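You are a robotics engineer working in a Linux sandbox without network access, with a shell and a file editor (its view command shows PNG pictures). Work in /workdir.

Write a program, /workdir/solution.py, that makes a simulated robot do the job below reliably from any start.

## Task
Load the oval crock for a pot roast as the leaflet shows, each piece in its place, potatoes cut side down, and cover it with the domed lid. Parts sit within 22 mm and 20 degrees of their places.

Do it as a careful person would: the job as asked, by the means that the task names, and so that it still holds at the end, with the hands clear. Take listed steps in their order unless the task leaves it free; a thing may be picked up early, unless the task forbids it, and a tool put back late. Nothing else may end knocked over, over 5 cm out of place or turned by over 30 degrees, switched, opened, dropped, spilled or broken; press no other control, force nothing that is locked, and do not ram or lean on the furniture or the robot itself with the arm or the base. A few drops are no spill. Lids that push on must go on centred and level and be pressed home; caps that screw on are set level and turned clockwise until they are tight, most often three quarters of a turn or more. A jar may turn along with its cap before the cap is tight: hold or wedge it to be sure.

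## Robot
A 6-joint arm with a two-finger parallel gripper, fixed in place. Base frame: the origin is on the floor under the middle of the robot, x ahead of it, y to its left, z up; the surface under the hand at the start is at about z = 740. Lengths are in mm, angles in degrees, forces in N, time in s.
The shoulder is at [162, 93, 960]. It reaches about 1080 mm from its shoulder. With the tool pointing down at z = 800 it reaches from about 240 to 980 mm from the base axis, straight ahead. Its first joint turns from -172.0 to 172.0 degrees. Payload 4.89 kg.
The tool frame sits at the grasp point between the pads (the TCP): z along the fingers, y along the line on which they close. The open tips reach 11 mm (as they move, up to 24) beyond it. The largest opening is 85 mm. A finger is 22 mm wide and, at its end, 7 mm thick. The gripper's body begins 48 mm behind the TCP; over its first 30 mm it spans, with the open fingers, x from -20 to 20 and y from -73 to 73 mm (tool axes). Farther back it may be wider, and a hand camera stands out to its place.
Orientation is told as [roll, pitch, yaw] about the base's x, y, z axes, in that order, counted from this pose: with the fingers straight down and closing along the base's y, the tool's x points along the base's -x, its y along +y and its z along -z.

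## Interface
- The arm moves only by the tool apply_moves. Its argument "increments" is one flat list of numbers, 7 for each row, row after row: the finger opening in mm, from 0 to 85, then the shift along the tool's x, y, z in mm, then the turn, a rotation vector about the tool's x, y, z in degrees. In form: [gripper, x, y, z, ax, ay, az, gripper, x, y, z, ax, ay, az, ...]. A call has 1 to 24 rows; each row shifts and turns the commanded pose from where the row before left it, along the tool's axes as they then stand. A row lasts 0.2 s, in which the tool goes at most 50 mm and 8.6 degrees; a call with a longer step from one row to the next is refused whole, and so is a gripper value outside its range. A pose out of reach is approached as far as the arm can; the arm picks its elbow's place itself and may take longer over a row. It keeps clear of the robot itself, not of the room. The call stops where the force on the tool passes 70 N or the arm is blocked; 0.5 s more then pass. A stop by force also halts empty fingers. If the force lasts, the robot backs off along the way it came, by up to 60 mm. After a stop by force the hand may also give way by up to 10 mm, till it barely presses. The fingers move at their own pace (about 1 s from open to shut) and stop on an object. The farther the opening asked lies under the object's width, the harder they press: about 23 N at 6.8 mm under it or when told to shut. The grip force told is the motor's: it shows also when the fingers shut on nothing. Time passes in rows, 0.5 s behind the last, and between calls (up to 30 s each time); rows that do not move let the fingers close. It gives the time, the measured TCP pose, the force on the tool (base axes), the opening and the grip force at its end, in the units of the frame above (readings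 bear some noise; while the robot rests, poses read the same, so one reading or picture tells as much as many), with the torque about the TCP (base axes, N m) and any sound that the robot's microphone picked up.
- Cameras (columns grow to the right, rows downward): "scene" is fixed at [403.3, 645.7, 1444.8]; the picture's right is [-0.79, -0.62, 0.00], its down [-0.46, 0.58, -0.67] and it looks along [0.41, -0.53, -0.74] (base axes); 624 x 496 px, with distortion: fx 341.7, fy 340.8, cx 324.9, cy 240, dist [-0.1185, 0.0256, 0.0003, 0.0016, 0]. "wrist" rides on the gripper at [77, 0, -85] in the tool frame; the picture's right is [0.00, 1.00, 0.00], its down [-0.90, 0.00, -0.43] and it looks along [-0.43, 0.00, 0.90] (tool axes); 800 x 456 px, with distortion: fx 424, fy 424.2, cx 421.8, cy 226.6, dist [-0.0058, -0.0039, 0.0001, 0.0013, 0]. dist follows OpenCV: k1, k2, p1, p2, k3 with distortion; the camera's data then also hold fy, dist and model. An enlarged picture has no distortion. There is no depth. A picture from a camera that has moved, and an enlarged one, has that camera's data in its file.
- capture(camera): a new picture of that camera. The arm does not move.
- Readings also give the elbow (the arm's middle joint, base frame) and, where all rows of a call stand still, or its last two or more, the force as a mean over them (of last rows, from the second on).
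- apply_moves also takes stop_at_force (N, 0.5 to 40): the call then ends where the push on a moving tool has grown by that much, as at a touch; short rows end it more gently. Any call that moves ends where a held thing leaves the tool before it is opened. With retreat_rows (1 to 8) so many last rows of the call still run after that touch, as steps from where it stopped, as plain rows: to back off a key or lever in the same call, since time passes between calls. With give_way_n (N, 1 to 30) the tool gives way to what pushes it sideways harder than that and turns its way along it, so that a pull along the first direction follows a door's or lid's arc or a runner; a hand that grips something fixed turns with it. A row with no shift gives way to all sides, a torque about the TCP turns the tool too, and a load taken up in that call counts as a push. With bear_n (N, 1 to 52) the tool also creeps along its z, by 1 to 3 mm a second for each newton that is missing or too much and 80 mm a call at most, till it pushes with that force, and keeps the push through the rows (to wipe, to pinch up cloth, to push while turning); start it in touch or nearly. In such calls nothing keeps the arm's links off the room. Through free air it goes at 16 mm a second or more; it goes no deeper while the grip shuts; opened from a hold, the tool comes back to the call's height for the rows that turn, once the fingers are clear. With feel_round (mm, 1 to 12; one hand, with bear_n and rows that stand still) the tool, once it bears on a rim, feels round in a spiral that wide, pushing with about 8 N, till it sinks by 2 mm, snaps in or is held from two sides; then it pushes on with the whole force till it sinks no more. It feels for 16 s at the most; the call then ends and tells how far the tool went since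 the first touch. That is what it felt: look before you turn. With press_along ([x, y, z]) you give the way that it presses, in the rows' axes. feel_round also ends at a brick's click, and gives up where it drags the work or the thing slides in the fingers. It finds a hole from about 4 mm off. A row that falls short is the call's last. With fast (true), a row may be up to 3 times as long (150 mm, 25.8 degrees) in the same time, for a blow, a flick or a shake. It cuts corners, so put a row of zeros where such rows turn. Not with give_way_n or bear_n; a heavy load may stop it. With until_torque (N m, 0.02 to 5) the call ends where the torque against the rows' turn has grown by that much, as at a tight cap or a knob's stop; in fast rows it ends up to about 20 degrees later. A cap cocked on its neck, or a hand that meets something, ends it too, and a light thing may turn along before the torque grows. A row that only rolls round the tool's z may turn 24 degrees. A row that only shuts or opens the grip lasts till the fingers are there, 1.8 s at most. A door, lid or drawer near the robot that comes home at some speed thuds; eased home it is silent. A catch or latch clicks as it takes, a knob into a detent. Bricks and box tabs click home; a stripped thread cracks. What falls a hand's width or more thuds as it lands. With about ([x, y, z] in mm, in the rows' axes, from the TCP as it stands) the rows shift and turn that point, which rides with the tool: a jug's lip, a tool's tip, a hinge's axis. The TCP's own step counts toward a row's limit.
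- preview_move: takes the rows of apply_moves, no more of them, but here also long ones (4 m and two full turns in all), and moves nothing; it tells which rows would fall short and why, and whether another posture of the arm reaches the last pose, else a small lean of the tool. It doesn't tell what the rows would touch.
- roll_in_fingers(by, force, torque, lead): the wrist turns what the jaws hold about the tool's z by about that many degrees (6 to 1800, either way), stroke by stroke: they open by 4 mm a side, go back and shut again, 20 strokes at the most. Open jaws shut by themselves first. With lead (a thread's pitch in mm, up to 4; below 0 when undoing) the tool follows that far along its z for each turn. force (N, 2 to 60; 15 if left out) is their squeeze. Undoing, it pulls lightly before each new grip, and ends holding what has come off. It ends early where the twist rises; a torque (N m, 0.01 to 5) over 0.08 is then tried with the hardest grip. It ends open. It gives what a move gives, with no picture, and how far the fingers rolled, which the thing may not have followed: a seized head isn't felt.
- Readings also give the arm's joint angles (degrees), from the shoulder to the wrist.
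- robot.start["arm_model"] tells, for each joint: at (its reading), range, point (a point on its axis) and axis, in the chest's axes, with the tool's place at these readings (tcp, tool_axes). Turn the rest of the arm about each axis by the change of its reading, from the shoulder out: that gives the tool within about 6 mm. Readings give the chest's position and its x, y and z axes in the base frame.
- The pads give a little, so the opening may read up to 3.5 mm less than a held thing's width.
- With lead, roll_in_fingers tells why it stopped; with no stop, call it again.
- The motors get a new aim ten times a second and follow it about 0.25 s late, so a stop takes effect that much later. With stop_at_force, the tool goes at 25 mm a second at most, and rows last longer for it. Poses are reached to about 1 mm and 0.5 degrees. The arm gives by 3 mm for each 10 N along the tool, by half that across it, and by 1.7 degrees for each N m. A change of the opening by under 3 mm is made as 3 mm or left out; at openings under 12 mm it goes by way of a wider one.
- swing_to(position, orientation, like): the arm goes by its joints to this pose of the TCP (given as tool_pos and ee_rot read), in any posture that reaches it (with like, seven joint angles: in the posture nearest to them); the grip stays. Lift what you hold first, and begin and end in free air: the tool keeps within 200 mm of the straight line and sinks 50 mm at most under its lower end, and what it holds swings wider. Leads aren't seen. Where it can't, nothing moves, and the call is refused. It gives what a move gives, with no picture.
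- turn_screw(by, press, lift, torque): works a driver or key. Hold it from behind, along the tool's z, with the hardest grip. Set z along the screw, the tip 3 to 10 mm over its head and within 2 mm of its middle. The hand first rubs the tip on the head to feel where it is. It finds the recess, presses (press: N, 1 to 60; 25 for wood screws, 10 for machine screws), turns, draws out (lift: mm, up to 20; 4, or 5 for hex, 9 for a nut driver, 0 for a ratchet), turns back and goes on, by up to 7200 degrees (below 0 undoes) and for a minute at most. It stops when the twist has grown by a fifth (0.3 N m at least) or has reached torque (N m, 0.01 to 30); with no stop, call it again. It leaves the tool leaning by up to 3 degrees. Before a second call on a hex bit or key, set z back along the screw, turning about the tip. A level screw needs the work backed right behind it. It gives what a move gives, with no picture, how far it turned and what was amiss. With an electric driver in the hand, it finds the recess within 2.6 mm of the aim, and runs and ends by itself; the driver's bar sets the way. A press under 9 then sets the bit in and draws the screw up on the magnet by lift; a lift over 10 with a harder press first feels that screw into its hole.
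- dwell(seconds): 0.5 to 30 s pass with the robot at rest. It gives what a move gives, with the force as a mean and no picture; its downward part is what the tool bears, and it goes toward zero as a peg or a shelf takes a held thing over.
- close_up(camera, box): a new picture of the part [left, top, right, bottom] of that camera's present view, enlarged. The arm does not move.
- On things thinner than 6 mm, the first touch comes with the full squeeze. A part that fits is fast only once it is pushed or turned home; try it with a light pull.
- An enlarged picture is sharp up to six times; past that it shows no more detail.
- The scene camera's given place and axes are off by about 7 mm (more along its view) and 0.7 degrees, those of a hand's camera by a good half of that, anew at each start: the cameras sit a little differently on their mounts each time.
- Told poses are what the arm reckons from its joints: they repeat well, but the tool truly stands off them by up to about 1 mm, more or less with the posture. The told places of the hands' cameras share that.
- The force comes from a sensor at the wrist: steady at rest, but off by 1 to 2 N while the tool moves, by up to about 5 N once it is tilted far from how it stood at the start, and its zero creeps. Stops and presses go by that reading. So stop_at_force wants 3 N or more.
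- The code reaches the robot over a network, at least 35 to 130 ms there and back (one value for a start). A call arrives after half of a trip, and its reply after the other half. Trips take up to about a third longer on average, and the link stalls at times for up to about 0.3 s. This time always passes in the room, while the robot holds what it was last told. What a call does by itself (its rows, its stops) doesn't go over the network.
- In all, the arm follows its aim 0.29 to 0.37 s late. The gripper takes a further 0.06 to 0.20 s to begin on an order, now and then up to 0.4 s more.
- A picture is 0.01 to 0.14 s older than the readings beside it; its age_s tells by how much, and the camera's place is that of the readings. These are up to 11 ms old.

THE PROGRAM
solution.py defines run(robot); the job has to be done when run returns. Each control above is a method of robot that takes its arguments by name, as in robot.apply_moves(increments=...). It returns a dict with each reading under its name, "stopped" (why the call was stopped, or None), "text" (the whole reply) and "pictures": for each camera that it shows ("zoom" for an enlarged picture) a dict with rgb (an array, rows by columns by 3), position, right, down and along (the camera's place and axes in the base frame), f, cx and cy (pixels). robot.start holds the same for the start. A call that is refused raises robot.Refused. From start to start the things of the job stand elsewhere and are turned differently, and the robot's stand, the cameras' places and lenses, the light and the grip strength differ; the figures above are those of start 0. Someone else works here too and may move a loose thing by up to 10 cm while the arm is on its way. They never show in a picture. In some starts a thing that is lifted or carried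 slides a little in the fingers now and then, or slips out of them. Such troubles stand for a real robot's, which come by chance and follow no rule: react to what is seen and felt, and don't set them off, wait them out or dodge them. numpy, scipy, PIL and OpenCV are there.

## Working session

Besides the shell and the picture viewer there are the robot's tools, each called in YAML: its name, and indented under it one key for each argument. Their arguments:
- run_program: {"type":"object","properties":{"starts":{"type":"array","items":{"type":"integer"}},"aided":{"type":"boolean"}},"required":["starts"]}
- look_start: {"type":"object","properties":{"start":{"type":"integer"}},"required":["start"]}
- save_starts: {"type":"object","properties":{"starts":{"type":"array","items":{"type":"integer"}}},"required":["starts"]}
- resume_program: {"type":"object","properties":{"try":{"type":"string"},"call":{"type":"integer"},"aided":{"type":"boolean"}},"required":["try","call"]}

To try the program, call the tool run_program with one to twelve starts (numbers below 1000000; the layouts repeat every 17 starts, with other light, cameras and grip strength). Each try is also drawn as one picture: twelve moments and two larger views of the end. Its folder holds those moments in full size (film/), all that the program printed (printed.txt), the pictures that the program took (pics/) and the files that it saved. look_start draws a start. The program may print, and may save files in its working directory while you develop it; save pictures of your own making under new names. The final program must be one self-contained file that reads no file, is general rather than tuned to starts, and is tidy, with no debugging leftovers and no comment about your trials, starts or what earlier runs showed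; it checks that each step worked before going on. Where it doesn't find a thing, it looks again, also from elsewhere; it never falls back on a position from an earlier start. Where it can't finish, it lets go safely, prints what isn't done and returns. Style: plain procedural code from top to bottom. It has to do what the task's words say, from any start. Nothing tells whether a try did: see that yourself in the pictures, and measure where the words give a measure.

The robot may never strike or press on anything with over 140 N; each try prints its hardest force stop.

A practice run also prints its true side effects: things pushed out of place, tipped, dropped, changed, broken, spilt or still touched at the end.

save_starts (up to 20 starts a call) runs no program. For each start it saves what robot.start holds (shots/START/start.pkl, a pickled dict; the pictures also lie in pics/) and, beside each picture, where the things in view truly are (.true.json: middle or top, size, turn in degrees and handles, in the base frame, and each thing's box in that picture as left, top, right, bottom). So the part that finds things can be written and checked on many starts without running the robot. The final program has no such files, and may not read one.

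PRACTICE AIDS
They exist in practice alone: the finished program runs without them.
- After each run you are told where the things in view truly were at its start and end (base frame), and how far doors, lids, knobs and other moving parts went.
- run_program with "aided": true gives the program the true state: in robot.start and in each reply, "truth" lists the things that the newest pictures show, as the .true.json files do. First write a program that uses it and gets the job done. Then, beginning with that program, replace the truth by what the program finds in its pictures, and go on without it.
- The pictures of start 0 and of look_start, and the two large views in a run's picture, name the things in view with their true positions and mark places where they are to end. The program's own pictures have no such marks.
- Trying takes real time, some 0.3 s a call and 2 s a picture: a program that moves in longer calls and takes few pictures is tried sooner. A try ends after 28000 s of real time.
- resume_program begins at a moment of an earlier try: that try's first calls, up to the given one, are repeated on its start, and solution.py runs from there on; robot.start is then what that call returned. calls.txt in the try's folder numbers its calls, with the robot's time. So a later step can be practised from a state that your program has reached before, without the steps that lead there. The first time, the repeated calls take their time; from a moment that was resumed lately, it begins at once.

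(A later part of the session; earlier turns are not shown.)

View /workdir/tmp/a.png

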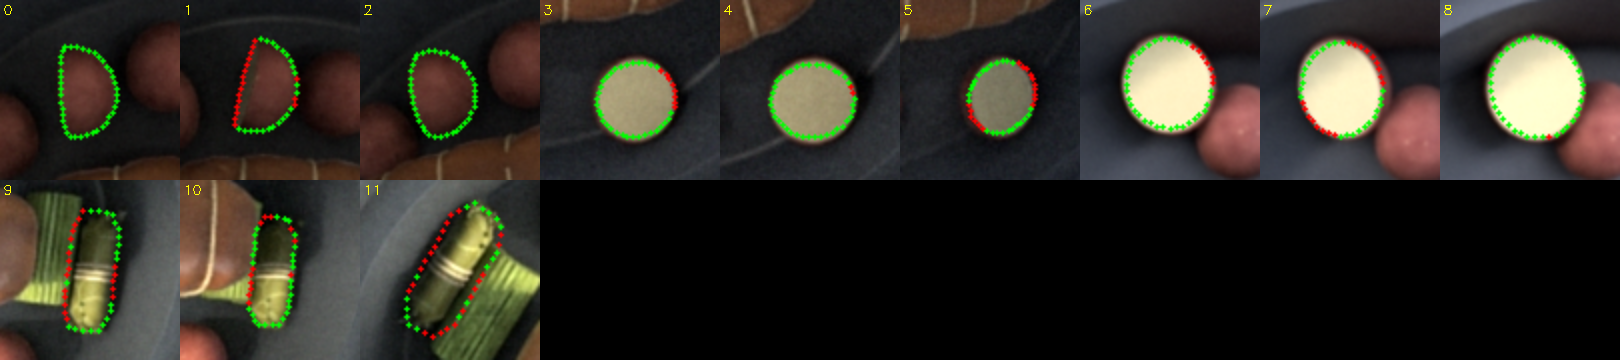

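```bash
cd /workdir; ls; wc -l src/*.py; cat src/a_head.py src/b_see.py
```

```text
pics
runs
shots
solution.py
src
src_v1
start0
tmp
  201 src/a_head.py
  278 src/b_see.py
   98 src/c_arm.py
  303 src/d_plan.py
  284 src/e_know.py
  237 src/f_job.py
 1401 total
"""Load the oval crock for a pot roast as its leaflet shows, and cover it.

Things are found with the hand camera, by fitting the outline of each one's known shape to
several pictures. Grips and set-downs are chosen among many tool orientations, by the arm's
reach and by the room that the hand has over a height map of the table.
Lengths are in mm and angles in degrees. A pose is [x, y, z, roll, pitch, yaw].
"""
from functools import lru_cache

import cv2
import numpy as np
from scipy import ndimage
from scipy.spatial import ConvexHull
from scipy.spatial.transform import Rotation

TABLE = 740.0
FLOOR = TABLE + 6                      # the crock's floor
SEAT = TABLE + 60                      # where the lid rests on it
UP = np.array([0.0, 0.0, 1.0])

# The leaflet's steps: each kind's places as (along, across, turn), from the crock's middle.
STEPS = {
    "onion": [(0, 0, 0), (-61, 0, 0), (61, 0, 0)],
    "roast": [(0, 0, 0)],
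    "potato": [(u, side * v, 0) for u, v in ((0, 80), (-88, 61), (88, 61)) for side in (1, -1)],
    "carrot": [(u, v, 0) for u in (-46, 46) for v in (-79.5, 79.5)],
    "celery": [(-115.5, 0, 90), (115.5, 0, 90)],
    "herbs": [(0, 0, 90)],
    "butter": [(-45, 0, 0), (45, 0, 0)],
    "lid": [(0, 0, 0)],
}
ON_ROAST = ("herbs", "butter")
# How a piece may come to lie after a fall: its kind, and how far it has rolled about its own x.
TUMBLES = {"upturned potato": ("potato", 180), "upended potato": ("potato", 90), "upturned celery": ("celery", 180),
           "rolled carrot": ("carrot", 90), "upended butter": ("butter", 90)}
# The turn after which a thing looks the same; round ones are left out.
PERIODS = {"roast": 180, "celery": 180, "herbs": 180, "butter": 90, "lid": 180,
           "upended potato": 360, "upturned celery": 180, "rolled carrot": 180, "upended butter": 180}


# ---------------------------------------------------------------- geometry

def unit(v):
    return v / np.maximum(np.linalg.norm(v, axis=-1, keepdims=True), 1e-9)


def turn(vector):
    return Rotation.from_rotvec(vector, degrees=True).as_matrix()


def heading(axes):
    return np.degrees(np.arctan2(axes[..., 1, 0], axes[..., 0, 0]))


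def angle_of(cosine):
    return np.degrees(np.arccos(np.clip(cosine, -1, 1)))


def wrap(angle, period=360):
    return (angle + period / 2) % period - period / 2


def lathe(profile, longer=0.0, count=32):
    """Points of a round or oval body, from the (radius, height) pairs of its profile."""
    a = np.linspace(0, 2 * np.pi, count, endpoint=False)
    return np.vstack([np.c_[(r + longer) * np.cos(a), r * np.sin(a), np.full(count, z)] for r, z in profile])


def slab(length, width, heights, corner=0.5):
    """Points of a rectangle with round corners, at each of the heights."""
    a = np.radians(np.arange(7.5, 360, 15))
    x = np.sign(np.cos(a)) * (length / 2 - corner) + corner * np.cos(a)
    y = np.sign(np.sin(a)) * (width / 2 - corner) + corner * np.sin(a)
    return np.vstack([np.c_[x, y, np.full(len(a), z)] for z in heights])


def loaf(stations, width, height, power=1.0):
    """Points of a body along x, from (x, relative size) pairs; a power under 1 makes it squarer."""
    a = np.linspace(0, 2 * np.pi, 24, endpoint=False)
    y, z = (np.sign(c) * np.abs(c) ** power / 2 for c in (np.cos(a), np.sin(a)))
    return np.vstack([np.c_[np.full(len(a), side * x), s * width * y, s * height * z]
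                      for x, s in stations for side in (-1, 1)])


DOME = np.radians(np.arange(0, 91, 15))
ARCH = np.radians(np.arange(0, 181, 20))
SHAPES = {
    "onion": lathe([(27.3, -8), (27.3, 8)]),
    "roast": loaf([(10, 1), (35, .97), (58, .88), (76, .72), (86, .5), (91, .2)], 69, 58, .8),
    "potato": lathe([(20.7, -11.5), *zip(20.7 * np.cos(DOME), 20.7 * np.sin(DOME) - 9.2)]),
    "carrot": lathe([(15.6, -10), (15.6, 7), (12.5, 10)]),
    "celery": np.array([[x, 13.3 * np.cos(a), 16 * np.sin(a) - 8] for x in (-26, 26) for a in ARCH]),
    "herbs": loaf([(19, 1), (28, .6)], 22, 15),
    "butter": slab(28, 28, (-7, 7)),
    "lid": lathe([(138.5, -43.5), (138.5, -36), (105, -16), (60, -1), (20, 4)], 27.5, 64),
    "knob": lathe([(20, -7), (20, 5), (17, 8)]),
    "crock": lathe([(122, -36), (148.3, 26), (148.3, 31.7)], 29.5, 64),
    "board": slab(390, 300, (-5, 5), 15),
    "tray": slab(280, 110, (-5, 5), 15),
    "leaflet": np.array([[x, y + .55 * z, z] for x in (-215, 215) for y in (0, 3) for z in (0, 265)]),
}
SHAPES.update({name: SHAPES[kind] @ turn([roll, 0, 0]).T for name, (kind, roll) in TUMBLES.items()})
# The edges that the camera sees best, where these are not the shape's own outline.
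OUTLINES = {
    "lid": lathe([(138.5, -43.5), (138.5, -38)], 27.5, 64),
    "leaflet": np.array([[x, .55 * z, z] for x in (-215, 215) for z in (0, 130)]),
    "upturned potato": lathe([(19.3, 11.5)]),
}
# The room that a thing takes, where that is more than its shape.
SOLIDS = {
    "crock": lathe([(124, -36), (149, 24), (149, 35)], 29, 64),
    "handles": slab(428, 94, (22, 32), 15),
    "lid": np.vstack([SHAPES["lid"], SHAPES["knob"] + (0, 0, 35.5)]),
}
# Mixes of the channels (red, warm, light) in which a thing stands out from what lies round it.
MIXES = {
    "onion": [(-1.5, -1, .3)],
    "roast": [(-.6, 0, 0), (.3, .5, 0)],
    "potato": [(.6, 0, 0), (-.6, 0, 0)],
    "carrot": [(.3, .4, 0)],
    "celery": [(-.6, 0, 0)],
    "herbs": [(-.9, 0, 0)],
    "butter": [(-1.2, 0, 0)],
    "lid": [(0, -1, 0), (0, 0, .3)],
    "knob": [(0, -.5, -.15)],
    "crock": [(0, -.5, -.15)],
    "board": [(-1, -.7, .25)],
    "tray": [(.5, 0, 0)],
    "leaflet": [(0, -.7, .2)],
    "upturned potato": [(-1.5, -1, .3)],
    "upended potato": [(.6, 0, 0), (-.6, 0, 0)],
    "upturned celery": [(-.6, 0, 0)],
    "rolled carrot": [(.3, .4, 0)],
    "upended butter": [(-1.2, 0, 0)],
}


def new_thing(kind, centre, yaw=0.0):
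    return {"kind": kind, "centre": np.array(centre, float), "axes": turn(yaw * UP), "views": [], "quality": 0.0}


def points_of(thing, shapes=SHAPES):
    return thing["centre"] + (shapes if thing["kind"] in shapes else SHAPES)[thing["kind"]] @ thing["axes"].T


def family(kind):
    return TUMBLES.get(kind, (kind,))[0]


def lean_of(thing):
    return angle_of(thing["axes"][2, 2])


def inside(crock, point):
    """Whether the point lies within the crock's flaring wall, or over it."""
    u, v, z = (point - crock["centre"]) @ crock["axes"]
    radius = 133 + .36 * z
    return np.hypot(u / (radius + 29), v / radius) < 1


def half_height(kind):
    return -SHAPES[kind][:, 2].min()


# ---------------------------------------------------------------- the hand

CAMERA = np.array([77.0, 0.0, -85.0])  # in the tool's frame


def tip_reach(gap):
    """How far the fingertips stand beyond the TCP at this opening."""
    return np.sqrt(57.5 ** 2 - (gap / 2 - 5.5) ** 2) - 33.3


def bar(a, b, radius, half_width, spacing):
    """Surface points of a finger link between two (y, z) points of the tool's frame."""
    line = np.linspace(a, b, int(np.linalg.norm(np.subtract(b, a)) / spacing) + 2)
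    across = np.linspace(-half_width, half_width, int(2 * half_width / spacing) + 2)
    side = radius * unit(line[-1] - line[0])[::-1] * (1, -1)
    ends = radius * unit(line[-1] - line[0])
    rim = np.vstack([line + side, line - side, line[0] - ends, line[-1] + ends])
    return np.array([[x, y, z] for x in across for y, z in rim])


def finger_parts(gap):
    """The convex parts of both fingers, each as points in the tool's frame; the pads come first."""
    face, tip = gap / 2, tip_reach(gap)
    joint = np.array([face + 7.7, tip - 44.5])
    heel = joint + (18, -6.5)
    swing = np.radians(40) - np.arcsin((face - 5.5) / 57.5)
    knuckle = np.array([30.6 + 32 * np.cos(swing - .19), -83.7 + 32 * np.sin(swing - .19)])
    pad = np.array([[x, face + y, tip - z] for x in (-11, -4, 4, 11) for y in (0, 7) for z in (0, 5, 11, 19, 28, 37)])
    parts = [pad, bar((face + 6, tip - 14), joint + (6, 4), 4, 8, 8), bar(joint, heel, 6, 13, 9),
             bar((13.2, -77.7), joint, 6, 19.5, 13), bar(heel, knuckle, 6, 14, 13)]
    return [part * (1, side, 1) for part in parts for side in (1, -1)]


BODY = np.vstack([
    slab(30, 60, (-64,), 10), lathe([(38, -100), (38, -140), (45, -185), (60, -240)], count=16),
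    [[x, y, z] for x in (-62, -45) for y in (-15, 0, 15) for z in (-80, -120)],
    np.array([[x, y, z] for x in (-17, 0, 17) for y in (-17, 0, 17) for z in (2, -30)]) @ turn([0, -25.5, 0]).T + CAMERA])


# ---------------------------------------------------------------- pictures

def camera_of(view):
    """The camera's true place and axes (as rows), by what is known of its mount."""
    mount = view["mount"]
    return view["position"] + mount[:3] @ view["axes"], turn(mount[3:]).T @ view["axes"]


def project(view, points):
    """Pixels of points in the base frame; those behind or far beside the camera land outside."""
    position, axes = camera_of(view)
    local = (points - position) @ axes.T
    depth = np.maximum(local[..., 2], 1)
    x, y = np.clip(local[..., 0] / depth, -1.6, 1.6), np.clip(local[..., 1] / depth, -1.6, 1.6)
    k1, k2, p1, p2, k3 = view["dist"]
    r = x * x + y * y
    scale = 1 + r * (k1 + r * (k2 + r * k3))
    return np.stack([view["f"] * (x * scale + 2 * p1 * x * y + p2 * (r + 2 * x * x)) + view["cx"],
                     view["fy"] * (y * scale + p1 * (r + 2 * y * y) + 2 * p2 * x * y) + view["cy"]], -1)


def cover(view, mask, points, value):
    cv2.fillConvexPoly(mask, cv2.convexHull(np.round(project(view, points)).astype(np.int32)), value)


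def make_view(picture, pose, gap, mount):
    """A picture as channels (red, warm, light), with a mask of where the fingers do not hide it.

    Wood, greys, sun and shade differ in "warm" and "light" alone, so "red" shows just the food.
    """
    view = {key: np.array(picture[key], float) for key in ("position", "f", "fy", "cx", "cy", "dist")}
    view["axes"] = unit(np.array([picture["right"], picture["down"], picture["along"]], float))
    view["mount"] = mount
    r, g, b = cv2.split(np.log(cv2.GaussianBlur(picture["rgb"].astype(np.float32), (0, 0), 1.0) + 8))
    view["channels"] = cv2.merge([(r - g) - .66 * (g - b), .5 * (r - g) + .75 * (g - b), (r + g + b) / 3])
    free = np.ones(r.shape, np.uint8)
    for part in finger_parts(gap):
        cover(view, free, pose[:3] + part @ tool_axes(pose[3:]).T, 0)
    view["free"] = cv2.erode(free, np.ones((15, 15), np.uint8) if mount.any() else np.ones((35, 35), np.uint8))
    return view


def sample(image, pixels):
    pixels = pixels.astype(np.float32)
    return cv2.remap(image, pixels[..., 0], pixels[..., 1], cv2.INTER_LINEAR, borderValue=0)


def hidden(crock, points, eye):
    """Which of a piece's points the crock's wall or handles hide from the eye."""
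    level = crock["centre"][2] + 30
    crossings = points + (eye - points) * (level - points[:, 2:]) / (eye[2] - points[:, 2:])
    u, v, _ = np.abs((crossings - crock["centre"]) @ crock["axes"]).T
    if inside(crock, points.mean(0)):
        return (points[:, 2] < level) & (np.hypot(u / 166, v / 138) > 1)
    return (points[:, 2] < level) & ((np.hypot(u / 181, v / 152) < 1) | (np.abs(np.maximum(u - 208, v - 40)) < 9))


def edge_points(thing, view, span):
    """Seek the thing's outline in a view, up to `span` to either side of where it is expected.

    Gives, for each visible outline point: the point, its outward normal, how far out the edge
    lies from it, and the edge's strength from 0 to 1.
    """
    eye, axes = camera_of(view)
    corners = points_of(thing, OUTLINES)
    corners = corners[(corners - eye) @ axes[2] > 30]
    if len(corners) < 3:
        return np.zeros((0, 3)), np.zeros((0, 3)), np.zeros(0), np.zeros(0)
    local = (corners - eye) @ axes.T
    ring = corners[cv2.convexHull((500 * local[:, :2] / local[:, 2:]).astype(np.float32), returnPoints=False)[:, 0]]
    sides = np.roll(ring, -1, 0) - ring
    lengths = np.linalg.norm(np.cross(sides, unit(ring - eye)), axis=1) + 1e-6
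    ends = np.cumsum(lengths)
    count = int(np.clip(ends[-1] / 4, 40, 200))
    at = (np.arange(count) + .5) * ends[-1] / count
    side = np.searchsorted(ends, at)
    points = ring[side] + sides[side] * (1 - (ends[side] - at) / lengths[side])[:, None]
    normals = unit(np.cross(sides[side], points - eye))
    normals *= np.sign(((points - ring.mean(0)) * normals).sum(1))[:, None]

    step = max(np.linalg.norm(points - eye, axis=1).min() / view["f"], span / 12, .4)
    offsets = step * np.arange(-int(span / step) - 3, int(span / step) + 4)
    pixels = project(view, points[:, None] + offsets[:, None] * normals[:, None])
    seen = sample(view["free"], pixels)[:, np.abs(offsets) < 3.5 * step].all(1)
    if thing["kind"] == "onion":  # its side is the colour of wood, so only its upper rim counts
        seen &= (points - thing["centre"]) @ thing["axes"][:, 2] > 7
    if thing["kind"] in COLOURS:
        seen &= ~hidden(view["world"]["crock"], points, eye)
    channels = sample(view["channels"], pixels)
    profile = channels @ np.transpose(MIXES[thing["kind"]])
    drop = (profile[:, :-4] + profile[:, 1:-3] - profile[:, 3:-1] - profile[:, 4:]).max(2) / 2
    drop *= ndimage.minimum_filter1d(sample(view["free"], pixels), 5, axis=1)[:, 2:-2]
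    offsets = offsets[2:-2]
    best = 1 + (drop * np.exp(-.4 * (offsets / span) ** 2))[:, 1:-1].argmax(1)
    before, peak, after = (drop[np.arange(count), best + i] for i in (-1, 0, 1))
    shift = offsets[best] + step * np.clip(.5 * (after - before) / np.maximum(2 * peak - before - after, 1e-6), -1, 1)
    if thing["kind"] in COLOURS:  # blur carries the brighter side's colour over the edge
        inner, outer = (channels[np.arange(count), np.clip(best + i, 0, len(offsets) + 3), 2] for i in (-1, 5))
        shift -= 1.6 * (inner - outer) * np.linalg.norm(points - eye, axis=1) / view["f"]
    strength = np.clip((peak - .03) / .05, 0, 1)
    return points[seen], normals[seen], shift[seen], strength[seen]


def equations(thing, view, span):
    """Weighted linear equations for a small shift and turn of the thing, and of the camera."""
    points, normals, shift, strength = edge_points(thing, view, span)
    eye, axes = camera_of(view)
    noise = .5 + np.linalg.norm(points - eye, axis=1) / 300
    weight = np.sqrt(strength / (1 + (shift / (.35 * span)) ** 2)) / noise / 2
    of_thing = np.c_[normals, np.radians(np.cross(points - thing["centre"], normals))]
    of_camera = -np.c_[normals @ axes.T, np.radians(np.cross(points - eye, normals)) @ axes.T]
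    return of_thing * weight[:, None], of_camera * weight[:, None], shift * weight


def nudge(thing, change):
    thing["centre"] = thing["centre"] + change[:3]
    thing["axes"] = turn(change[3:]) @ thing["axes"]


def support(thing, view):
    """How many outline points the view shows, and the share of them that lie on an edge.

    Where one piece meets another, no edge need show.
    """
    points, normals, shift, strength = edge_points(thing, view, 5)
    slack = 1.5 + np.linalg.norm(thing["centre"] - view["position"]) / 400
    shares = strength / (1 + (shift / slack) ** 4)
    if thing["kind"] in COLOURS and len(points):
        neighbours = np.zeros(view["free"].shape, np.uint8)
        for other in view["world"]["things"]:
            if other["kind"] in COLOURS and 14 < np.linalg.norm(other["centre"] - thing["centre"]) < 70:
                cover(view, neighbours, points_of(other), 1)
        shares = np.maximum(shares, .6 * sample(neighbours, project(view, points + 3 * normals)[None])[0])
    return len(points), float(shares.sum() / max(len(points), 1))


# How far a fit may stray: x, y, z and the turns about them.
FLAT = np.array([30, 30, .05, .02, .02, 20])
FREE = np.array([20, 20, 8, 12, 12, 25])


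def fit(thing, views, freedom, spans=(12, 9, 6, 4, 3, 3)):
    """A copy of the thing, moved so that its outline meets the edges in the views."""
    thing, moved = dict(thing), np.zeros(6)
    for span in spans:
        matrix, vector = np.diag(freedom ** -2.0), -moved * freedom ** -2.0
        for view in views:
            rows, _, shift = equations(thing, view, span)
            matrix, vector = matrix + rows.T @ rows, vector + rows.T @ shift
        change = np.linalg.solve(matrix, vector)
        nudge(thing, change)
        moved += change
    counts, shares = np.reshape([support(thing, view) for view in views], (-1, 2)).T
    thing["quality"] = float(counts @ shares / max(counts.sum(), 30))
    thing["views"] = [view for view, count, share in zip(views, counts, shares) if count >= 15 and share > .4]
    return thing


def calibrate(things, mount):
    """Find how the camera sits on its mount, so that all views of each thing agree."""
    for span in (9, 7, 5, 4, 3, 3):
        hold = np.array([2.5, 2.5, 7, .4, .4, .4]) ** -2.0
        matrix, vector, parts = np.diag(hold), -mount * hold, []
        for thing in things:
            rows, camera, shift = map(np.concatenate, zip(*[equations(thing, view, span) for view in thing["views"]]))
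            freedom = FREE if thing["kind"] in COLOURS else FLAT
            own = np.linalg.solve(rows.T @ rows + np.diag(freedom ** -2.0), rows.T @ np.c_[camera, shift])
            rest = camera.T @ (np.c_[camera, shift] - rows @ own)
            matrix, vector = matrix + rest[:, :6], vector + rest[:, 6]
            parts.append(own)
        change = np.linalg.solve(matrix, vector)
        mount += change
        for thing, own in zip(things, parts):
            nudge(thing, own[:, 6] - own[:, :6] @ change)


# ---------------------------------------------------------------- finding things

def top_view(views, points):
    """The channels at a grid of points, averaged over the views, and where any view shows them."""
    total, weights = np.zeros(points.shape, np.float32), np.zeros(points.shape[:2], np.float32)
    for view in views:
        pixels = project(view, points)
        down = np.maximum(unit(view["position"] - points)[..., 2], 0)
        weight = (ndimage.uniform_filter(sample(view["free"], pixels).astype(np.float32), 7) ** 8
                  * sample(view["free"], pixels) * down ** 8).astype(np.float32)
        total += weight[..., None] * sample(view["channels"], pixels)
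        weights += weight
    return total / np.maximum(weights, 1e-9)[..., None], weights > 1e-4


def grid_round(centre, reach, cell, height):
    x, y = np.meshgrid(*(np.arange(c - reach, c + reach, cell) for c in centre[:2]))
    return np.dstack([x, y, np.full(x.shape, height)])


def find_large(kind, views, centre, reach, yaws, cell=6.0):
    """Slide a large thing's outline over the table, and fit it from where it matches best."""
    corners = OUTLINES.get(kind, SHAPES[kind])
    level = corners[np.abs(corners[:, 0]) > np.abs(corners[:, 0]).max() - .1, 2].mean() * (kind != "leaflet")
    size = int(np.abs(corners[:, :2]).max() * 1.3 / cell) + 5
    grid = grid_round(centre, reach + size * cell, cell, centre[2] + level)
    tops = [top_view([view], grid) for view in views]
    patterns = []
    for yaw in yaws:
        filled = np.zeros((2 * size + 1, 2 * size + 1), np.float32)
        cv2.fillConvexPoly(filled, cv2.convexHull(np.int32((corners @ turn(yaw * UP).T)[:, :2] / cell + size + .5)), 1)
        patterns.append(np.dstack(np.gradient(ndimage.gaussian_filter(filled, 1))))
    fits = []
    for mix in MIXES[kind]:
        slopes, shown = np.zeros(grid.shape[:2] + (2,), np.float32), np.zeros(grid.shape[:2], np.float32)
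        for channels, seen in tops:
            slope = np.dstack(np.gradient(ndimage.gaussian_filter(channels @ np.float32(mix), 1)))
            seen = ndimage.binary_erosion(seen, iterations=2)
            slopes += seen[..., None] * slope / (np.linalg.norm(slope, axis=2, keepdims=True) + .02)
            shown += seen
        slopes /= np.maximum(shown, 1)[..., None]
        starts = []
        for yaw, pattern in zip(yaws, patterns):
            _, best, _, (column, row) = cv2.minMaxLoc(cv2.matchTemplate(slopes, pattern, cv2.TM_CCORR))
            starts.append((-best, yaw, *grid[row + size, column + size, :2]))
        fits += [fit(new_thing(kind, [x, y, centre[2]], yaw), views, FLAT, (16, 12, 9, 6, 4, 4))
                 for _, yaw, x, y in sorted(starts)[:3]]
    return max(fits, key=lambda thing: thing["quality"])


# For each small piece: the ranges of its hue and its warmth, how much of the warmth counts
# as hue, and the radii of a disc that it mostly fills and of a ring that passes round it.
COLOURS = {
    "onion": ((-.17, 0), (-.15, .5), 0, 20, 35),
    "potato": ((.25, .62), (-.1, .62), 0, 14, 28),
    "carrot": ((.52, 1.5), (.55, 2), .9, 11, 24),
    "celery": ((-.8, -.25), (0, .75), 0, 17, 36),
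    "herbs": ((-.45, -.1), (0, .75), 0, 17, 37),
    "butter": ((-.38, -.1), (.1, .68), 0, 10, 27),
    "upturned potato": ((-.2, 0), (-.1, .5), 0, 13, 28),
    "upended potato": ((.2, .62), (-.1, .62), 0, 9, 26),
    "upturned celery": ((-.8, -.25), (0, .75), 0, 17, 36),
    "rolled carrot": ((.52, 1.5), (.55, 2), .9, 9, 25),
    "upended butter": ((-.38, -.1), (.1, .68), 0, 6, 24),
}


def has_colour(kind, channels):
    hues, warmths, share = COLOURS[kind][:3]
    hue, warm = channels[..., 0] + share * channels[..., 1], channels[..., 1]
    return (hues[0] < hue) & (hue < hues[1]) & (warmths[0] < warm) & (warm < warmths[1])


def colour_of(piece):
    """The middle colour within a fitted outline."""
    outline = points_of(piece, OUTLINES)
    core = .55 * outline + .45 * outline.mean(0)
    colours = [np.zeros((0, 3))]
    for view in piece["views"]:
        pixels = project(view, core)[None]
        colours.append(sample(view["channels"], pixels)[sample(view["free"], pixels) > 0])
    colours = np.vstack(colours)
    return np.median(colours, axis=0) if len(colours) > len(core) / 2 else np.full(3, 9.0)


def spots(kind, grid, channels, seen):
    """Places in a top view that have the piece's colour and stand out on nearly all sides."""
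    inner, outer = COLOURS[kind][3:]
    cell = grid[0, 1, 0] - grid[0, 0, 0]
    disc = cv2.getStructuringElement(cv2.MORPH_ELLIPSE, (2 * int(inner / cell) + 1,) * 2).astype(np.float32)
    within = cv2.filter2D(channels, -1, disc / disc.sum())
    mix = np.float32(MIXES[kind][0])
    around = ndimage.gaussian_filter(channels @ mix, 2.5 / cell)
    steps = [within @ mix - np.roll(around, np.int32(np.round(outer / cell * np.array([np.sin(a), np.cos(a)]))), (0, 1))
             for a in np.radians(np.arange(0, 360, 30))]
    steps = np.abs(steps) if kind == "potato" else np.array(steps)
    score = np.sort(steps, axis=0)[3:8].mean(0) * ndimage.binary_erosion(seen, disc) * has_colour(kind, within)
    score = ndimage.gaussian_filter(score, 2 / cell)
    peaks = (score == ndimage.maximum_filter(score, int(30 / cell))) & (score > .05)
    return grid[peaks][np.argsort(-score[peaks])][:20]
```

```bash
cd /workdir; cat src/c_arm.py src/d_plan.py
```

```text
# ---------------------------------------------------------------- the arm

SHOULDER = np.array([60.0, 0.0, 960.0])  # on the first joint's axis
FOLD, STRETCH = 150.0, 815.0             # the least and most from shoulder to wrist


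def tool_axes(angles):
    return Rotation.from_euler("xyz", angles, degrees=True).as_matrix() * (-1, 1, -1)


def posture(position, axes):
    """For tool poses: the wrist's (outward, upward) place from the shoulder, and joints 1, 5 and 6."""
    x, z = axes[..., 0], axes[..., 2]
    hub = position - 242 * z - SHOULDER
    swing = np.arctan2(hub[..., 1], hub[..., 0]) - np.arcsin(134 / np.maximum(np.hypot(hub[..., 0], hub[..., 1]), 135))
    side = np.stack([-np.sin(swing), np.cos(swing), 0 * swing], -1)
    link = unit(np.cross(side, z))
    wrist = hub + 100 * link
    outward = wrist[..., 0] * np.cos(swing) + wrist[..., 1] * np.sin(swing)
    roll = np.arctan2((x * np.cross(z, link)).sum(-1), (x * link).sum(-1))
    return outward, wrist[..., 2], np.degrees(swing), angle_of((side * z).sum(-1)), np.degrees(roll)


def reachable(position, axes, margin=0.0):
    outward, upward, _, bend, roll = posture(position, axes)
    stretch = np.hypot(outward, upward)
    return ((FOLD + margin < stretch) & (stretch < STRETCH - margin) & (outward > 90)
            & (upward > np.where(outward > 760, -115, -65)) & (np.abs(bend - 90) < 58) & (np.abs(roll) < 168))


def unwrapped(pose):
    """The same pose, with the yaw that the last joint's range gives it."""
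    pose = np.array(pose, float)
    _, _, swing, _, roll = posture(pose[:3], tool_axes(pose[3:]))
    pose[5] += 360 * np.round((swing - roll - pose[5]) / 360)
    return pose


def pose_of(position, axes):
    return unwrapped([*position, *Rotation.from_matrix(axes * (-1, 1, -1)).as_euler("xyz", degrees=True)])


def raised(pose, shift):
    return pose + np.r_[shift, 0, 0, 0]


def within_reach(path):
    """The path, drawn in or pushed out where the arm could not follow it."""
    path, axes = path.copy(), tool_axes(path[:, 3:])
    for _ in range(4):
        outward, upward, swing, _, _ = posture(path[:, :3], axes)
        least, most = (np.sqrt(np.maximum(stretch ** 2 - upward ** 2, 90 ** 2)) for stretch in (FOLD, STRETCH))
        change = np.clip(outward, least, most) - outward
        path[:, :2] += change[:, None] * np.c_[np.cos(np.radians(swing)), np.sin(np.radians(swing))]
    return path


def paced(path, step):
    """The path's poses after its first, spaced for rows of at most `step` and a matching turn."""
    axes = tool_axes(path[:, 3:])
    turns = angle_of(((axes[1:] * axes[:-1]).sum((1, 2)) - 1) / 2)
    efforts = np.maximum(np.linalg.norm(np.diff(path[:, :3], axis=0), axis=1) / step, turns / min(8, step / 4.5))
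    total = np.r_[0, np.cumsum(efforts + 1e-6)]
    at = np.linspace(0, total[-1], int(total[-1]) + 2)[1:]
    return np.transpose([np.interp(at, total, column) for column in path.T])


def note(world, reply):
    world["pose"] = unwrapped([*reply["tool_pos"], *reply["ee_rot"]])
    world["gap"], world["squeeze"] = reply["finger_gap"], reply["gripper_force"]
    return reply


def follow(world, poses, **guard):
    """Pass through the poses, one to a row. Gives why the move stopped early, or None."""
    poses = np.vstack([world["pose"], poses])
    axes = tool_axes(poses[:, 3:])
    shifts = np.einsum("nij,ni->nj", axes[:-1], np.diff(poses[:, :3], axis=0))
    turns = Rotation.from_matrix(axes[:-1].transpose(0, 2, 1) @ axes[1:]).as_rotvec(degrees=True)
    rows = np.c_[np.full(len(shifts), world["opening"]), shifts, turns]
    for first in range(0, len(rows), 24):
        reply = note(world, world["robot"].apply_moves(increments=rows[first:first + 24].ravel().tolist(), **guard))
        if reply["stopped"]:
            if "left the tool" in reply["stopped"]:
                world["held"] = None
            return reply["stopped"]
    return None


def go_straight(world, goal, step, **guard):
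    return follow(world, paced(within_reach(np.linspace(world["pose"], goal, 12)), step), **guard)


def set_fingers(world, opening):
    world["opening"] = float(np.clip(opening, 0, 85))
    follow(world, [world["pose"]] * 2)


# ---------------------------------------------------------------- the height map

CELL = 2.0
CORNER = np.array([-200.0, -1200.0])
CELLS = np.array([800, 1250])
PLUMB = np.zeros(3)


def cell_of(points):
    return np.clip((points[..., :2] - CORNER) / CELL + .5, 0, CELLS - 1).astype(np.int32)


def height_at(heights, points):
    cells = cell_of(points)
    return heights[cells[..., 0], cells[..., 1]]


@lru_cache(maxsize=100)
def relief(kind, placing):
    """The top of a thing as a patch of the map: its cells and their heights."""
    centre, axes = np.array(placing[:3]), np.reshape(placing[3:], (3, 3))
    points = points_of({"kind": kind, "centre": centre, "axes": axes}, SOLIDS)
    cells = tuple(slice(low, high + 1) for low, high in zip(cell_of(points.min(0)), cell_of(points.max(0))))
    x, y = CORNER[:, None, None] + CELL * np.mgrid[cells]
    top, bottom = np.full(x.shape, np.inf), np.full(x.shape, -np.inf)
    for a, b, c, d in np.unique(ConvexHull(points - centre).equations.round(5), axis=0):
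        level = centre[2] - (a * (x - centre[0]) + b * (y - centre[1]) + d) / (max(c, 1e-3) if c >= 0 else c)
        top, bottom = (np.minimum(top, level), bottom) if c >= 0 else (top, np.maximum(bottom, level))
    top[top < bottom] = 0
    if kind in ("crock", "handles"):
        u, v = np.moveaxis(np.dstack([x - centre[0], y - centre[1]]) @ axes[:2, :2], 2, 0)
        top = np.minimum(top, FLOOR + 5 * np.maximum(np.hypot(u * 118 / 146, v) - 116, 0))
    return cells, top


def sheared(points, slant):
    """Points as they line up along a slant, given as the sideways run for each mm of height."""
    return points - (points[..., 2:] - TABLE) * slant


def height_map(things, slant=PLUMB):
    heights = np.full(CELLS, TABLE, np.float32)
    for thing in things:
        placing = (*sheared(thing["centre"], slant), *(thing["axes"] - np.outer(slant, thing["axes"][2])).ravel())
        for part in [thing["kind"]] + ["handles"] * (thing["kind"] == "crock"):
            cells, top = relief(part, placing)
            heights[cells] = np.maximum(heights[cells], top)
    return heights


def widened(heights, radius):
    return cv2.dilate(heights, cv2.getStructuringElement(cv2.MORPH_ELLIPSE, (2 * int(radius / CELL) + 1,) * 2))


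def others(world, thing):
    return [other for other in world["things"] if other is not thing]


def obstacles(world, but=None, slant=PLUMB):
    """The height map of all but one thing. Beyond the work area, unknown things may stand."""
    heights = height_map(others(world, but), slant)
    return np.maximum(heights, np.float32(TABLE + 60 * (world["outside"] > 60)))


def mark_work_area(world):
    """Note how far each cell lies outside (or, below 0, inside) the area that the things span."""
    corners = cell_of(np.vstack([points_of(thing) for thing in world["things"]]))
    area = world.setdefault("area", np.zeros(CELLS, np.uint8))
    cv2.fillConvexPoly(area, cv2.convexHull(corners[:, ::-1].copy()), 1)
    world["outside"] = CELL * (cv2.distanceTransform(1 - area, cv2.DIST_L2, 5) - cv2.distanceTransform(area, cv2.DIST_L2, 5))


def past_bounds(world, positions, axes, margin):
    """How far the wrist comes within the margin of the work area's ends and back, where walls may stand."""
    wrist = positions - 242 * axes[..., 2] - world["origin"]
    u, v = wrist @ np.cross(UP, world["away"]), wrist @ world["away"]
    return np.maximum(np.maximum(np.abs(u + 40) - 640, v - 380) + margin, 0)


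def levels_under(thing, heights, share):
    """The heights under the thing, out to that share of its size."""
    spread = np.linspace(0, share, 4)[:, None, None] * (points_of(thing) - thing["centre"])
    return height_at(heights, thing["centre"] + spread)


def set_on(thing, level):
    """A copy of the thing whose lowest point lies at that level."""
    return dict(thing, centre=thing["centre"] + (level - points_of(thing)[:, 2].min()) * UP)


# ---------------------------------------------------------------- choosing how to hold

# The hand's orientations as [roll, pitch, yaw] in a piece's own frame.
HOLDS = np.array([[roll, pitch, yaw] for roll in (-15, -8, 0, 8, 15) for pitch in range(-75, 76, 5)
                  for yaw in np.arange(0, 360, 7.5)])
HOLD_AXES = tool_axes(HOLDS)
# For each kind: its widths across and along (0: not to be gripped so), the level of the fingertips
# from its middle, how much higher they may be, how far it may lean when it is set down, and the
# least squeeze that holds it.
GRIPS = {
    "onion": (55, 55, -6.5, 7, 17, 4),
    "roast": (67, 0, -13, 3, 6, 16),
    "potato": (41, 41, -10.3, 7, 17, 8),
    "carrot": (31, 31, -8, 9, 17, 8),
    "celery": (26, 51, -6.5, 6, 17, 3),
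    "herbs": (23, 57, -6, 6, 11, 3),
    "butter": (28, 28, -5.2, 6, 11, .35),
    "lid": (40, 40, 20, 0, 1, 18),
    "upturned potato": (41, 41, -4.5, 5, 56, 8),
    "upended potato": (0, 41, -10, 8, 36, 8),
    "upturned celery": (26, 51, -6.5, 6, 51, 3),
    "rolled carrot": (0, 31, -11, 5, 26, 8),
    "upended butter": (0, 28, -10, 8, 26, .35),
}
RELEASE = 6.0  # how far over a thing's width the fingers open to let go


def approach_to(piece, slant):
    """From a grip to where the hand takes its last look: just over the piece, or clear of the crock."""
    return 75 * (UP + slant) if slant.any() else 45 * unit(piece["axes"][:, 2] + UP)


def slants_to(world, piece):
    """The slants along which the hand may come: straight down, and in under the crock's rim or handle."""
    crock = world["crock"]
    overhung = (height_at(widened(height_map([crock]), 8), points_of(piece)) > piece["centre"][2] + 30).any()
    if piece["kind"] not in COLOURS or inside(crock, piece["centre"]) or not overhung:
        return [PLUMB]
    outward = unit((piece["centre"] - crock["centre"]) * (1, 1, 0))
    return [PLUMB] + [run * turn(angle * UP) @ outward for run in (.55, 1.1) for angle in range(-60, 61, 15)]


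def rate_holds(world, piece, heights, spare, gripping, slant=PLUMB):
    """Rate each hold of the piece where it stands, with the fingers open by `spare` more than it.

    The hand comes down along the slant, for which the heights are mapped.
    Gives the costs (infinite where a hold cannot be), the TCP's places and the widths gripped.
    """
    across, along, level, slack = GRIPS[piece["kind"]][:4]
    widths = np.where(np.abs(wrap(HOLDS[:, 2], 180)) < 45, across, along)
    allowed = widths > 0
    if piece["kind"] in PERIODS and piece["kind"] != "lid":
        allowed &= np.abs(wrap(HOLDS[:, 2], 90)) < (1 if gripping else 8)
    x, y, z = HOLD_AXES.transpose(2, 0, 1)
    tips = tip_reach(widths - 2)
    local = -(tips - 8)[:, None] * z
    local[:, 2] = level - tips * z[:, 2] + 11 * np.abs(x[:, 2]) + (widths / 2 + 7) * np.abs(y[:, 2])
    positions, axes = piece["centre"] + local @ piece["axes"].T, piece["axes"] @ HOLD_AXES
    allowed &= reachable(positions, axes, -2) & reachable(positions + approach_to(piece, slant), axes, -8)
    allowed &= np.abs(axes[..., 1] @ slant) < .12
    if gripping:  # both fingers have to meet the piece
        allowed &= widths * np.abs(y[:, 2]) < 2 * half_height(piece["kind"]) - 7

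    needs = np.full((4, len(HOLDS)), 99.0)
    maps = [widened(heights, radius) for radius in (0, 2, 4, 8)]
    for width in set(widths[allowed]):
        group = allowed & (widths == width)
        hand = np.vstack([BODY, *finger_parts(min(width + spare, 85)), *finger_parts(width - 2)[:2]])
        points = (positions[group, None] + hand @ axes[group].transpose(0, 2, 1)).astype(np.float32)
        cells = cell_of(sheared(points, slant) if slant.any() else points)
        needs[:, group] = [(wide[cells[..., 0], cells[..., 1]] - points[..., 2]).max(1) for wide in maps]
    lifts = np.clip(needs[1] + 1, 0, gripping * slack / (1 + np.linalg.norm(slant)))
    outward, upward, _, _, roll = posture(positions, axes)
    costs = (.04 * np.abs(HOLDS[:, 1]) + (.6 if gripping else .1) * np.abs(HOLDS[:, 0]) + .7 * lifts
             + np.array([8, 8, 4, 2]) @ np.clip((needs - lifts) / 4, 0, 1)
             + .003 * np.abs(roll) + .4 * np.maximum(np.hypot(outward, upward) - STRETCH + 10, 0)
             + .03 * np.maximum(-65 - upward, 0) + .1 * past_bounds(world, positions, axes, 40))
    for pose in world["failed"]:
        near = np.linalg.norm(positions - pose[:3], axis=1) < 20
        costs += 8 * near * (angle_of(np.abs(axes[..., 1] @ tool_axes(pose[3:])[:, 1])) < 20)
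    costs[needs[0] - lifts > 2] = np.inf
    return costs, positions + lifts[:, None] * (UP + slant), widths


def best_pair(kind, righting, grips, releases):
    """The cheapest pair of holds that sets the piece down level and turned right: (cost, grip, release).

    In righting a tumbled piece, the holds differ by its roll.
    """
    roll, limit, count = (TUMBLES[kind][1], GRIPS[kind][4], 4000) if righting else (0, min(GRIPS[kind][4], 17), 2000)
    first, second = (np.argsort(costs)[:min(np.isfinite(costs).sum(), count)] for costs in (grips, releases))
    if not len(first) or not len(second):
        return np.inf, None, None
    cosine = np.float32(turn([roll, 0, 0])[:, 2] @ HOLD_AXES[first]) @ np.float32(HOLD_AXES[second, 2].T)
    lean = angle_of(np.abs(cosine) if family(kind) in ("carrot", "butter") else cosine) * min(17 / limit, 1)
    costs = grips[first, None] + releases[second] + np.where(lean > min(limit, 17), np.inf, .1 * lean + .01 * lean ** 2)
    if kind in PERIODS and not righting:
        twist = np.abs(wrap(HOLDS[first, 2, None] - HOLDS[second, 2], PERIODS[kind]))
        costs += np.where(twist > (1 if kind in ("lid", "roast") else 8), np.inf, .6 * twist)
    i, j = np.unravel_index(costs.argmin(), costs.shape)
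    return costs[i, j], first[i], second[j]


def roomiest(target, heights):
    """The target, shifted a little if its neighbours crowd it."""
    shifts = np.array([[x, y, 0] for x in range(-10, 11, 2) for y in range(-10, 11, 2) if x * x + y * y <= 100])
    points = points_of(target) + shifts[:, None]
    costs = .25 * np.linalg.norm(shifts, axis=1)
    for radius, weight in ((0, 6), (2, 3), (4, 1.5), (6, .8)):
        costs += weight * np.clip((height_at(widened(heights, radius), points) - points[..., 2]).max(1) / 3, 0, 1)
    return dict(target, centre=target["centre"] + shifts[costs.argmin()])


def free_spot(world, piece):
    """A flat, open spot within easy reach, where a piece can be set down and gripped anew."""
    heights = height_map(others(world, piece))
    flat = (widened(heights, 2) + widened(-heights, 2) < 1) & (heights < TABLE + 12) & (np.abs(heights - FLOOR) > 1)
    room = CELL * cv2.distanceTransform(np.uint8(flat & (world["outside"] < 0)), cv2.DIST_L2, 5)
    x, y = CORNER[:, None, None] + CELL * np.indices(CELLS)
    score = (np.minimum(room, 60) - .2 * np.maximum(np.abs(np.hypot(x - SHOULDER[0], y) - 600) - 150, 0)
             - .02 * np.hypot(x - piece["centre"][0], y - piece["centre"][1]))
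    best = np.unravel_index(score.argmax(), CELLS)
    return np.array([x[best], y[best], heights[best]])


# ---------------------------------------------------------------- getting about

def carried(world):
    """The held thing as it now stands."""
    held, axes = world["held"], tool_axes(world["pose"][3:])
    return dict(held, centre=world["pose"][:3] + axes @ held["centre"], axes=axes @ held["axes"])


def take_in_hand(world, thing):
    axes = tool_axes(world["pose"][3:])
    world["held"] = dict(thing, centre=(thing["centre"] - world["pose"][:3]) @ axes, axes=axes.T @ thing["axes"])


def clear_levels(world, path, heights):
    """The least height of the TCP at each pose for the hand and its load to pass over the map."""
    bulk = [BODY, *finger_parts(world["gap"]), *finger_parts(world["opening"])]
    bulk = np.vstack(bulk + ([points_of(world["held"])] if world["held"] else []))
    points = path[:, None, :3] + bulk @ tool_axes(path[:, 3:]).transpose(0, 2, 1)
    return path[:, 2] + (height_at(heights, points) - points[..., 2]).max(1) + 18


def route(world, goal):
    """A path from over the hand to over the goal that arches over all that stands between."""
    heights = widened(obstacles(world), 16)
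    share = np.linspace(0, 1, 60)
    routes = []
    for bow in (0, 70, 150, 250):
        line = np.linspace(world["pose"], goal, len(share))
        if np.abs(line[:, 4]).max() > 52:  # a steep hand stands upright to turn round
            line[:, 3:] = np.transpose([np.interp(share, (0, 1 / 3, 2 / 3, 1), (a, i * a, i * b, b))
                                        for a, b, i in zip(line[0, 3:], goal[3:], (0, 0, 1))])
        line[:, :2] -= bow * np.sin(np.pi * share)[:, None] * unit(line[:, :2] - SHOULDER[:2])
        path = within_reach(line)
        for _ in range(3):
            levels = np.maximum(path[:, 2], clear_levels(world, path, heights))
            line[:, 2] = np.minimum(np.maximum.accumulate(levels), np.maximum.accumulate(levels[::-1])[::-1])
            line[:, 2] = ndimage.uniform_filter1d(ndimage.maximum_filter1d(line[:, 2], 7), 7, mode="nearest")
            path = within_reach(line)
        routes.append((path[:, 2].max() + .3 * bow, bow, path))
    return min(routes)[2]


def travel(world, goal, stay_high=False):
    """Go up, over and down to the goal, or only to over it. Gives whether the hand got there."""
    path = route(world, goal)
    step = 30 if world["held"] else 45
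    legs = [np.linspace(world["pose"], path[0], 8), path] + ([] if stay_high else [np.linspace(path[-1], goal, 8)])
    poses = [paced(np.vstack([leg[:1], within_reach(leg[1:])]), step) for leg in legs]
    stopped = follow(world, np.vstack([np.vstack([leg, leg[-1:]]) for leg in poses]))
    return not stopped and np.linalg.norm(world["pose"][:3] - poses[-1][-1, :3]) < 12


GAZES = np.array([[roll, pitch, yaw] for roll in range(-20, 21, 10) for pitch in range(-55, 56, 5)
                  for yaw in range(0, 360, 10)], float)


def gaze_pose(world, point, distance, sight=-UP, across=None):
    """A pose from which the camera sees the point between and before the fingers.

    It looks as nearly along `sight` as the arm allows, with the picture's width along `across`.
    """
    axes = tool_axes(GAZES)
    rays = axes @ unit(np.array([-.32, 0, .95]))
    positions = point - distance * rays - axes @ CAMERA
    roll = posture(positions, axes)[4]
    roll_now = posture(world["pose"][:3], tool_axes(world["pose"][3:]))[4]
    costs = angle_of(rays @ unit(sight)) + .2 * np.abs(GAZES[:, 0]) + .03 * np.abs(roll - roll_now) + .03 * np.abs(roll)
    if across is not None:
        costs += .15 * angle_of(np.abs(axes[..., 1] @ across))
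    costs += 1e3 * ~reachable(positions, axes, 18) + past_bounds(world, positions, axes, 110)
    best = np.argsort(costs)[:300]
    poses = np.c_[positions, GAZES][best]
    blocked = clear_levels(world, poses, widened(obstacles(world), 30)) > poses[:, 2]
    return unwrapped(poses[(costs[best] + 200 * blocked).argmin()])


def snap(world):
    picture = world["robot"].capture(camera="wrist")["pictures"]["wrist"]
    return dict(make_view(picture, world["pose"], world["gap"], world["mount"]), world=world)


def look_at(world, point, distance, sight=-UP, across=None):
    if not world["held"]:
        world["opening"] = 85.0
    travel(world, gaze_pose(world, point, distance, sight, across))
    return snap(world)
```

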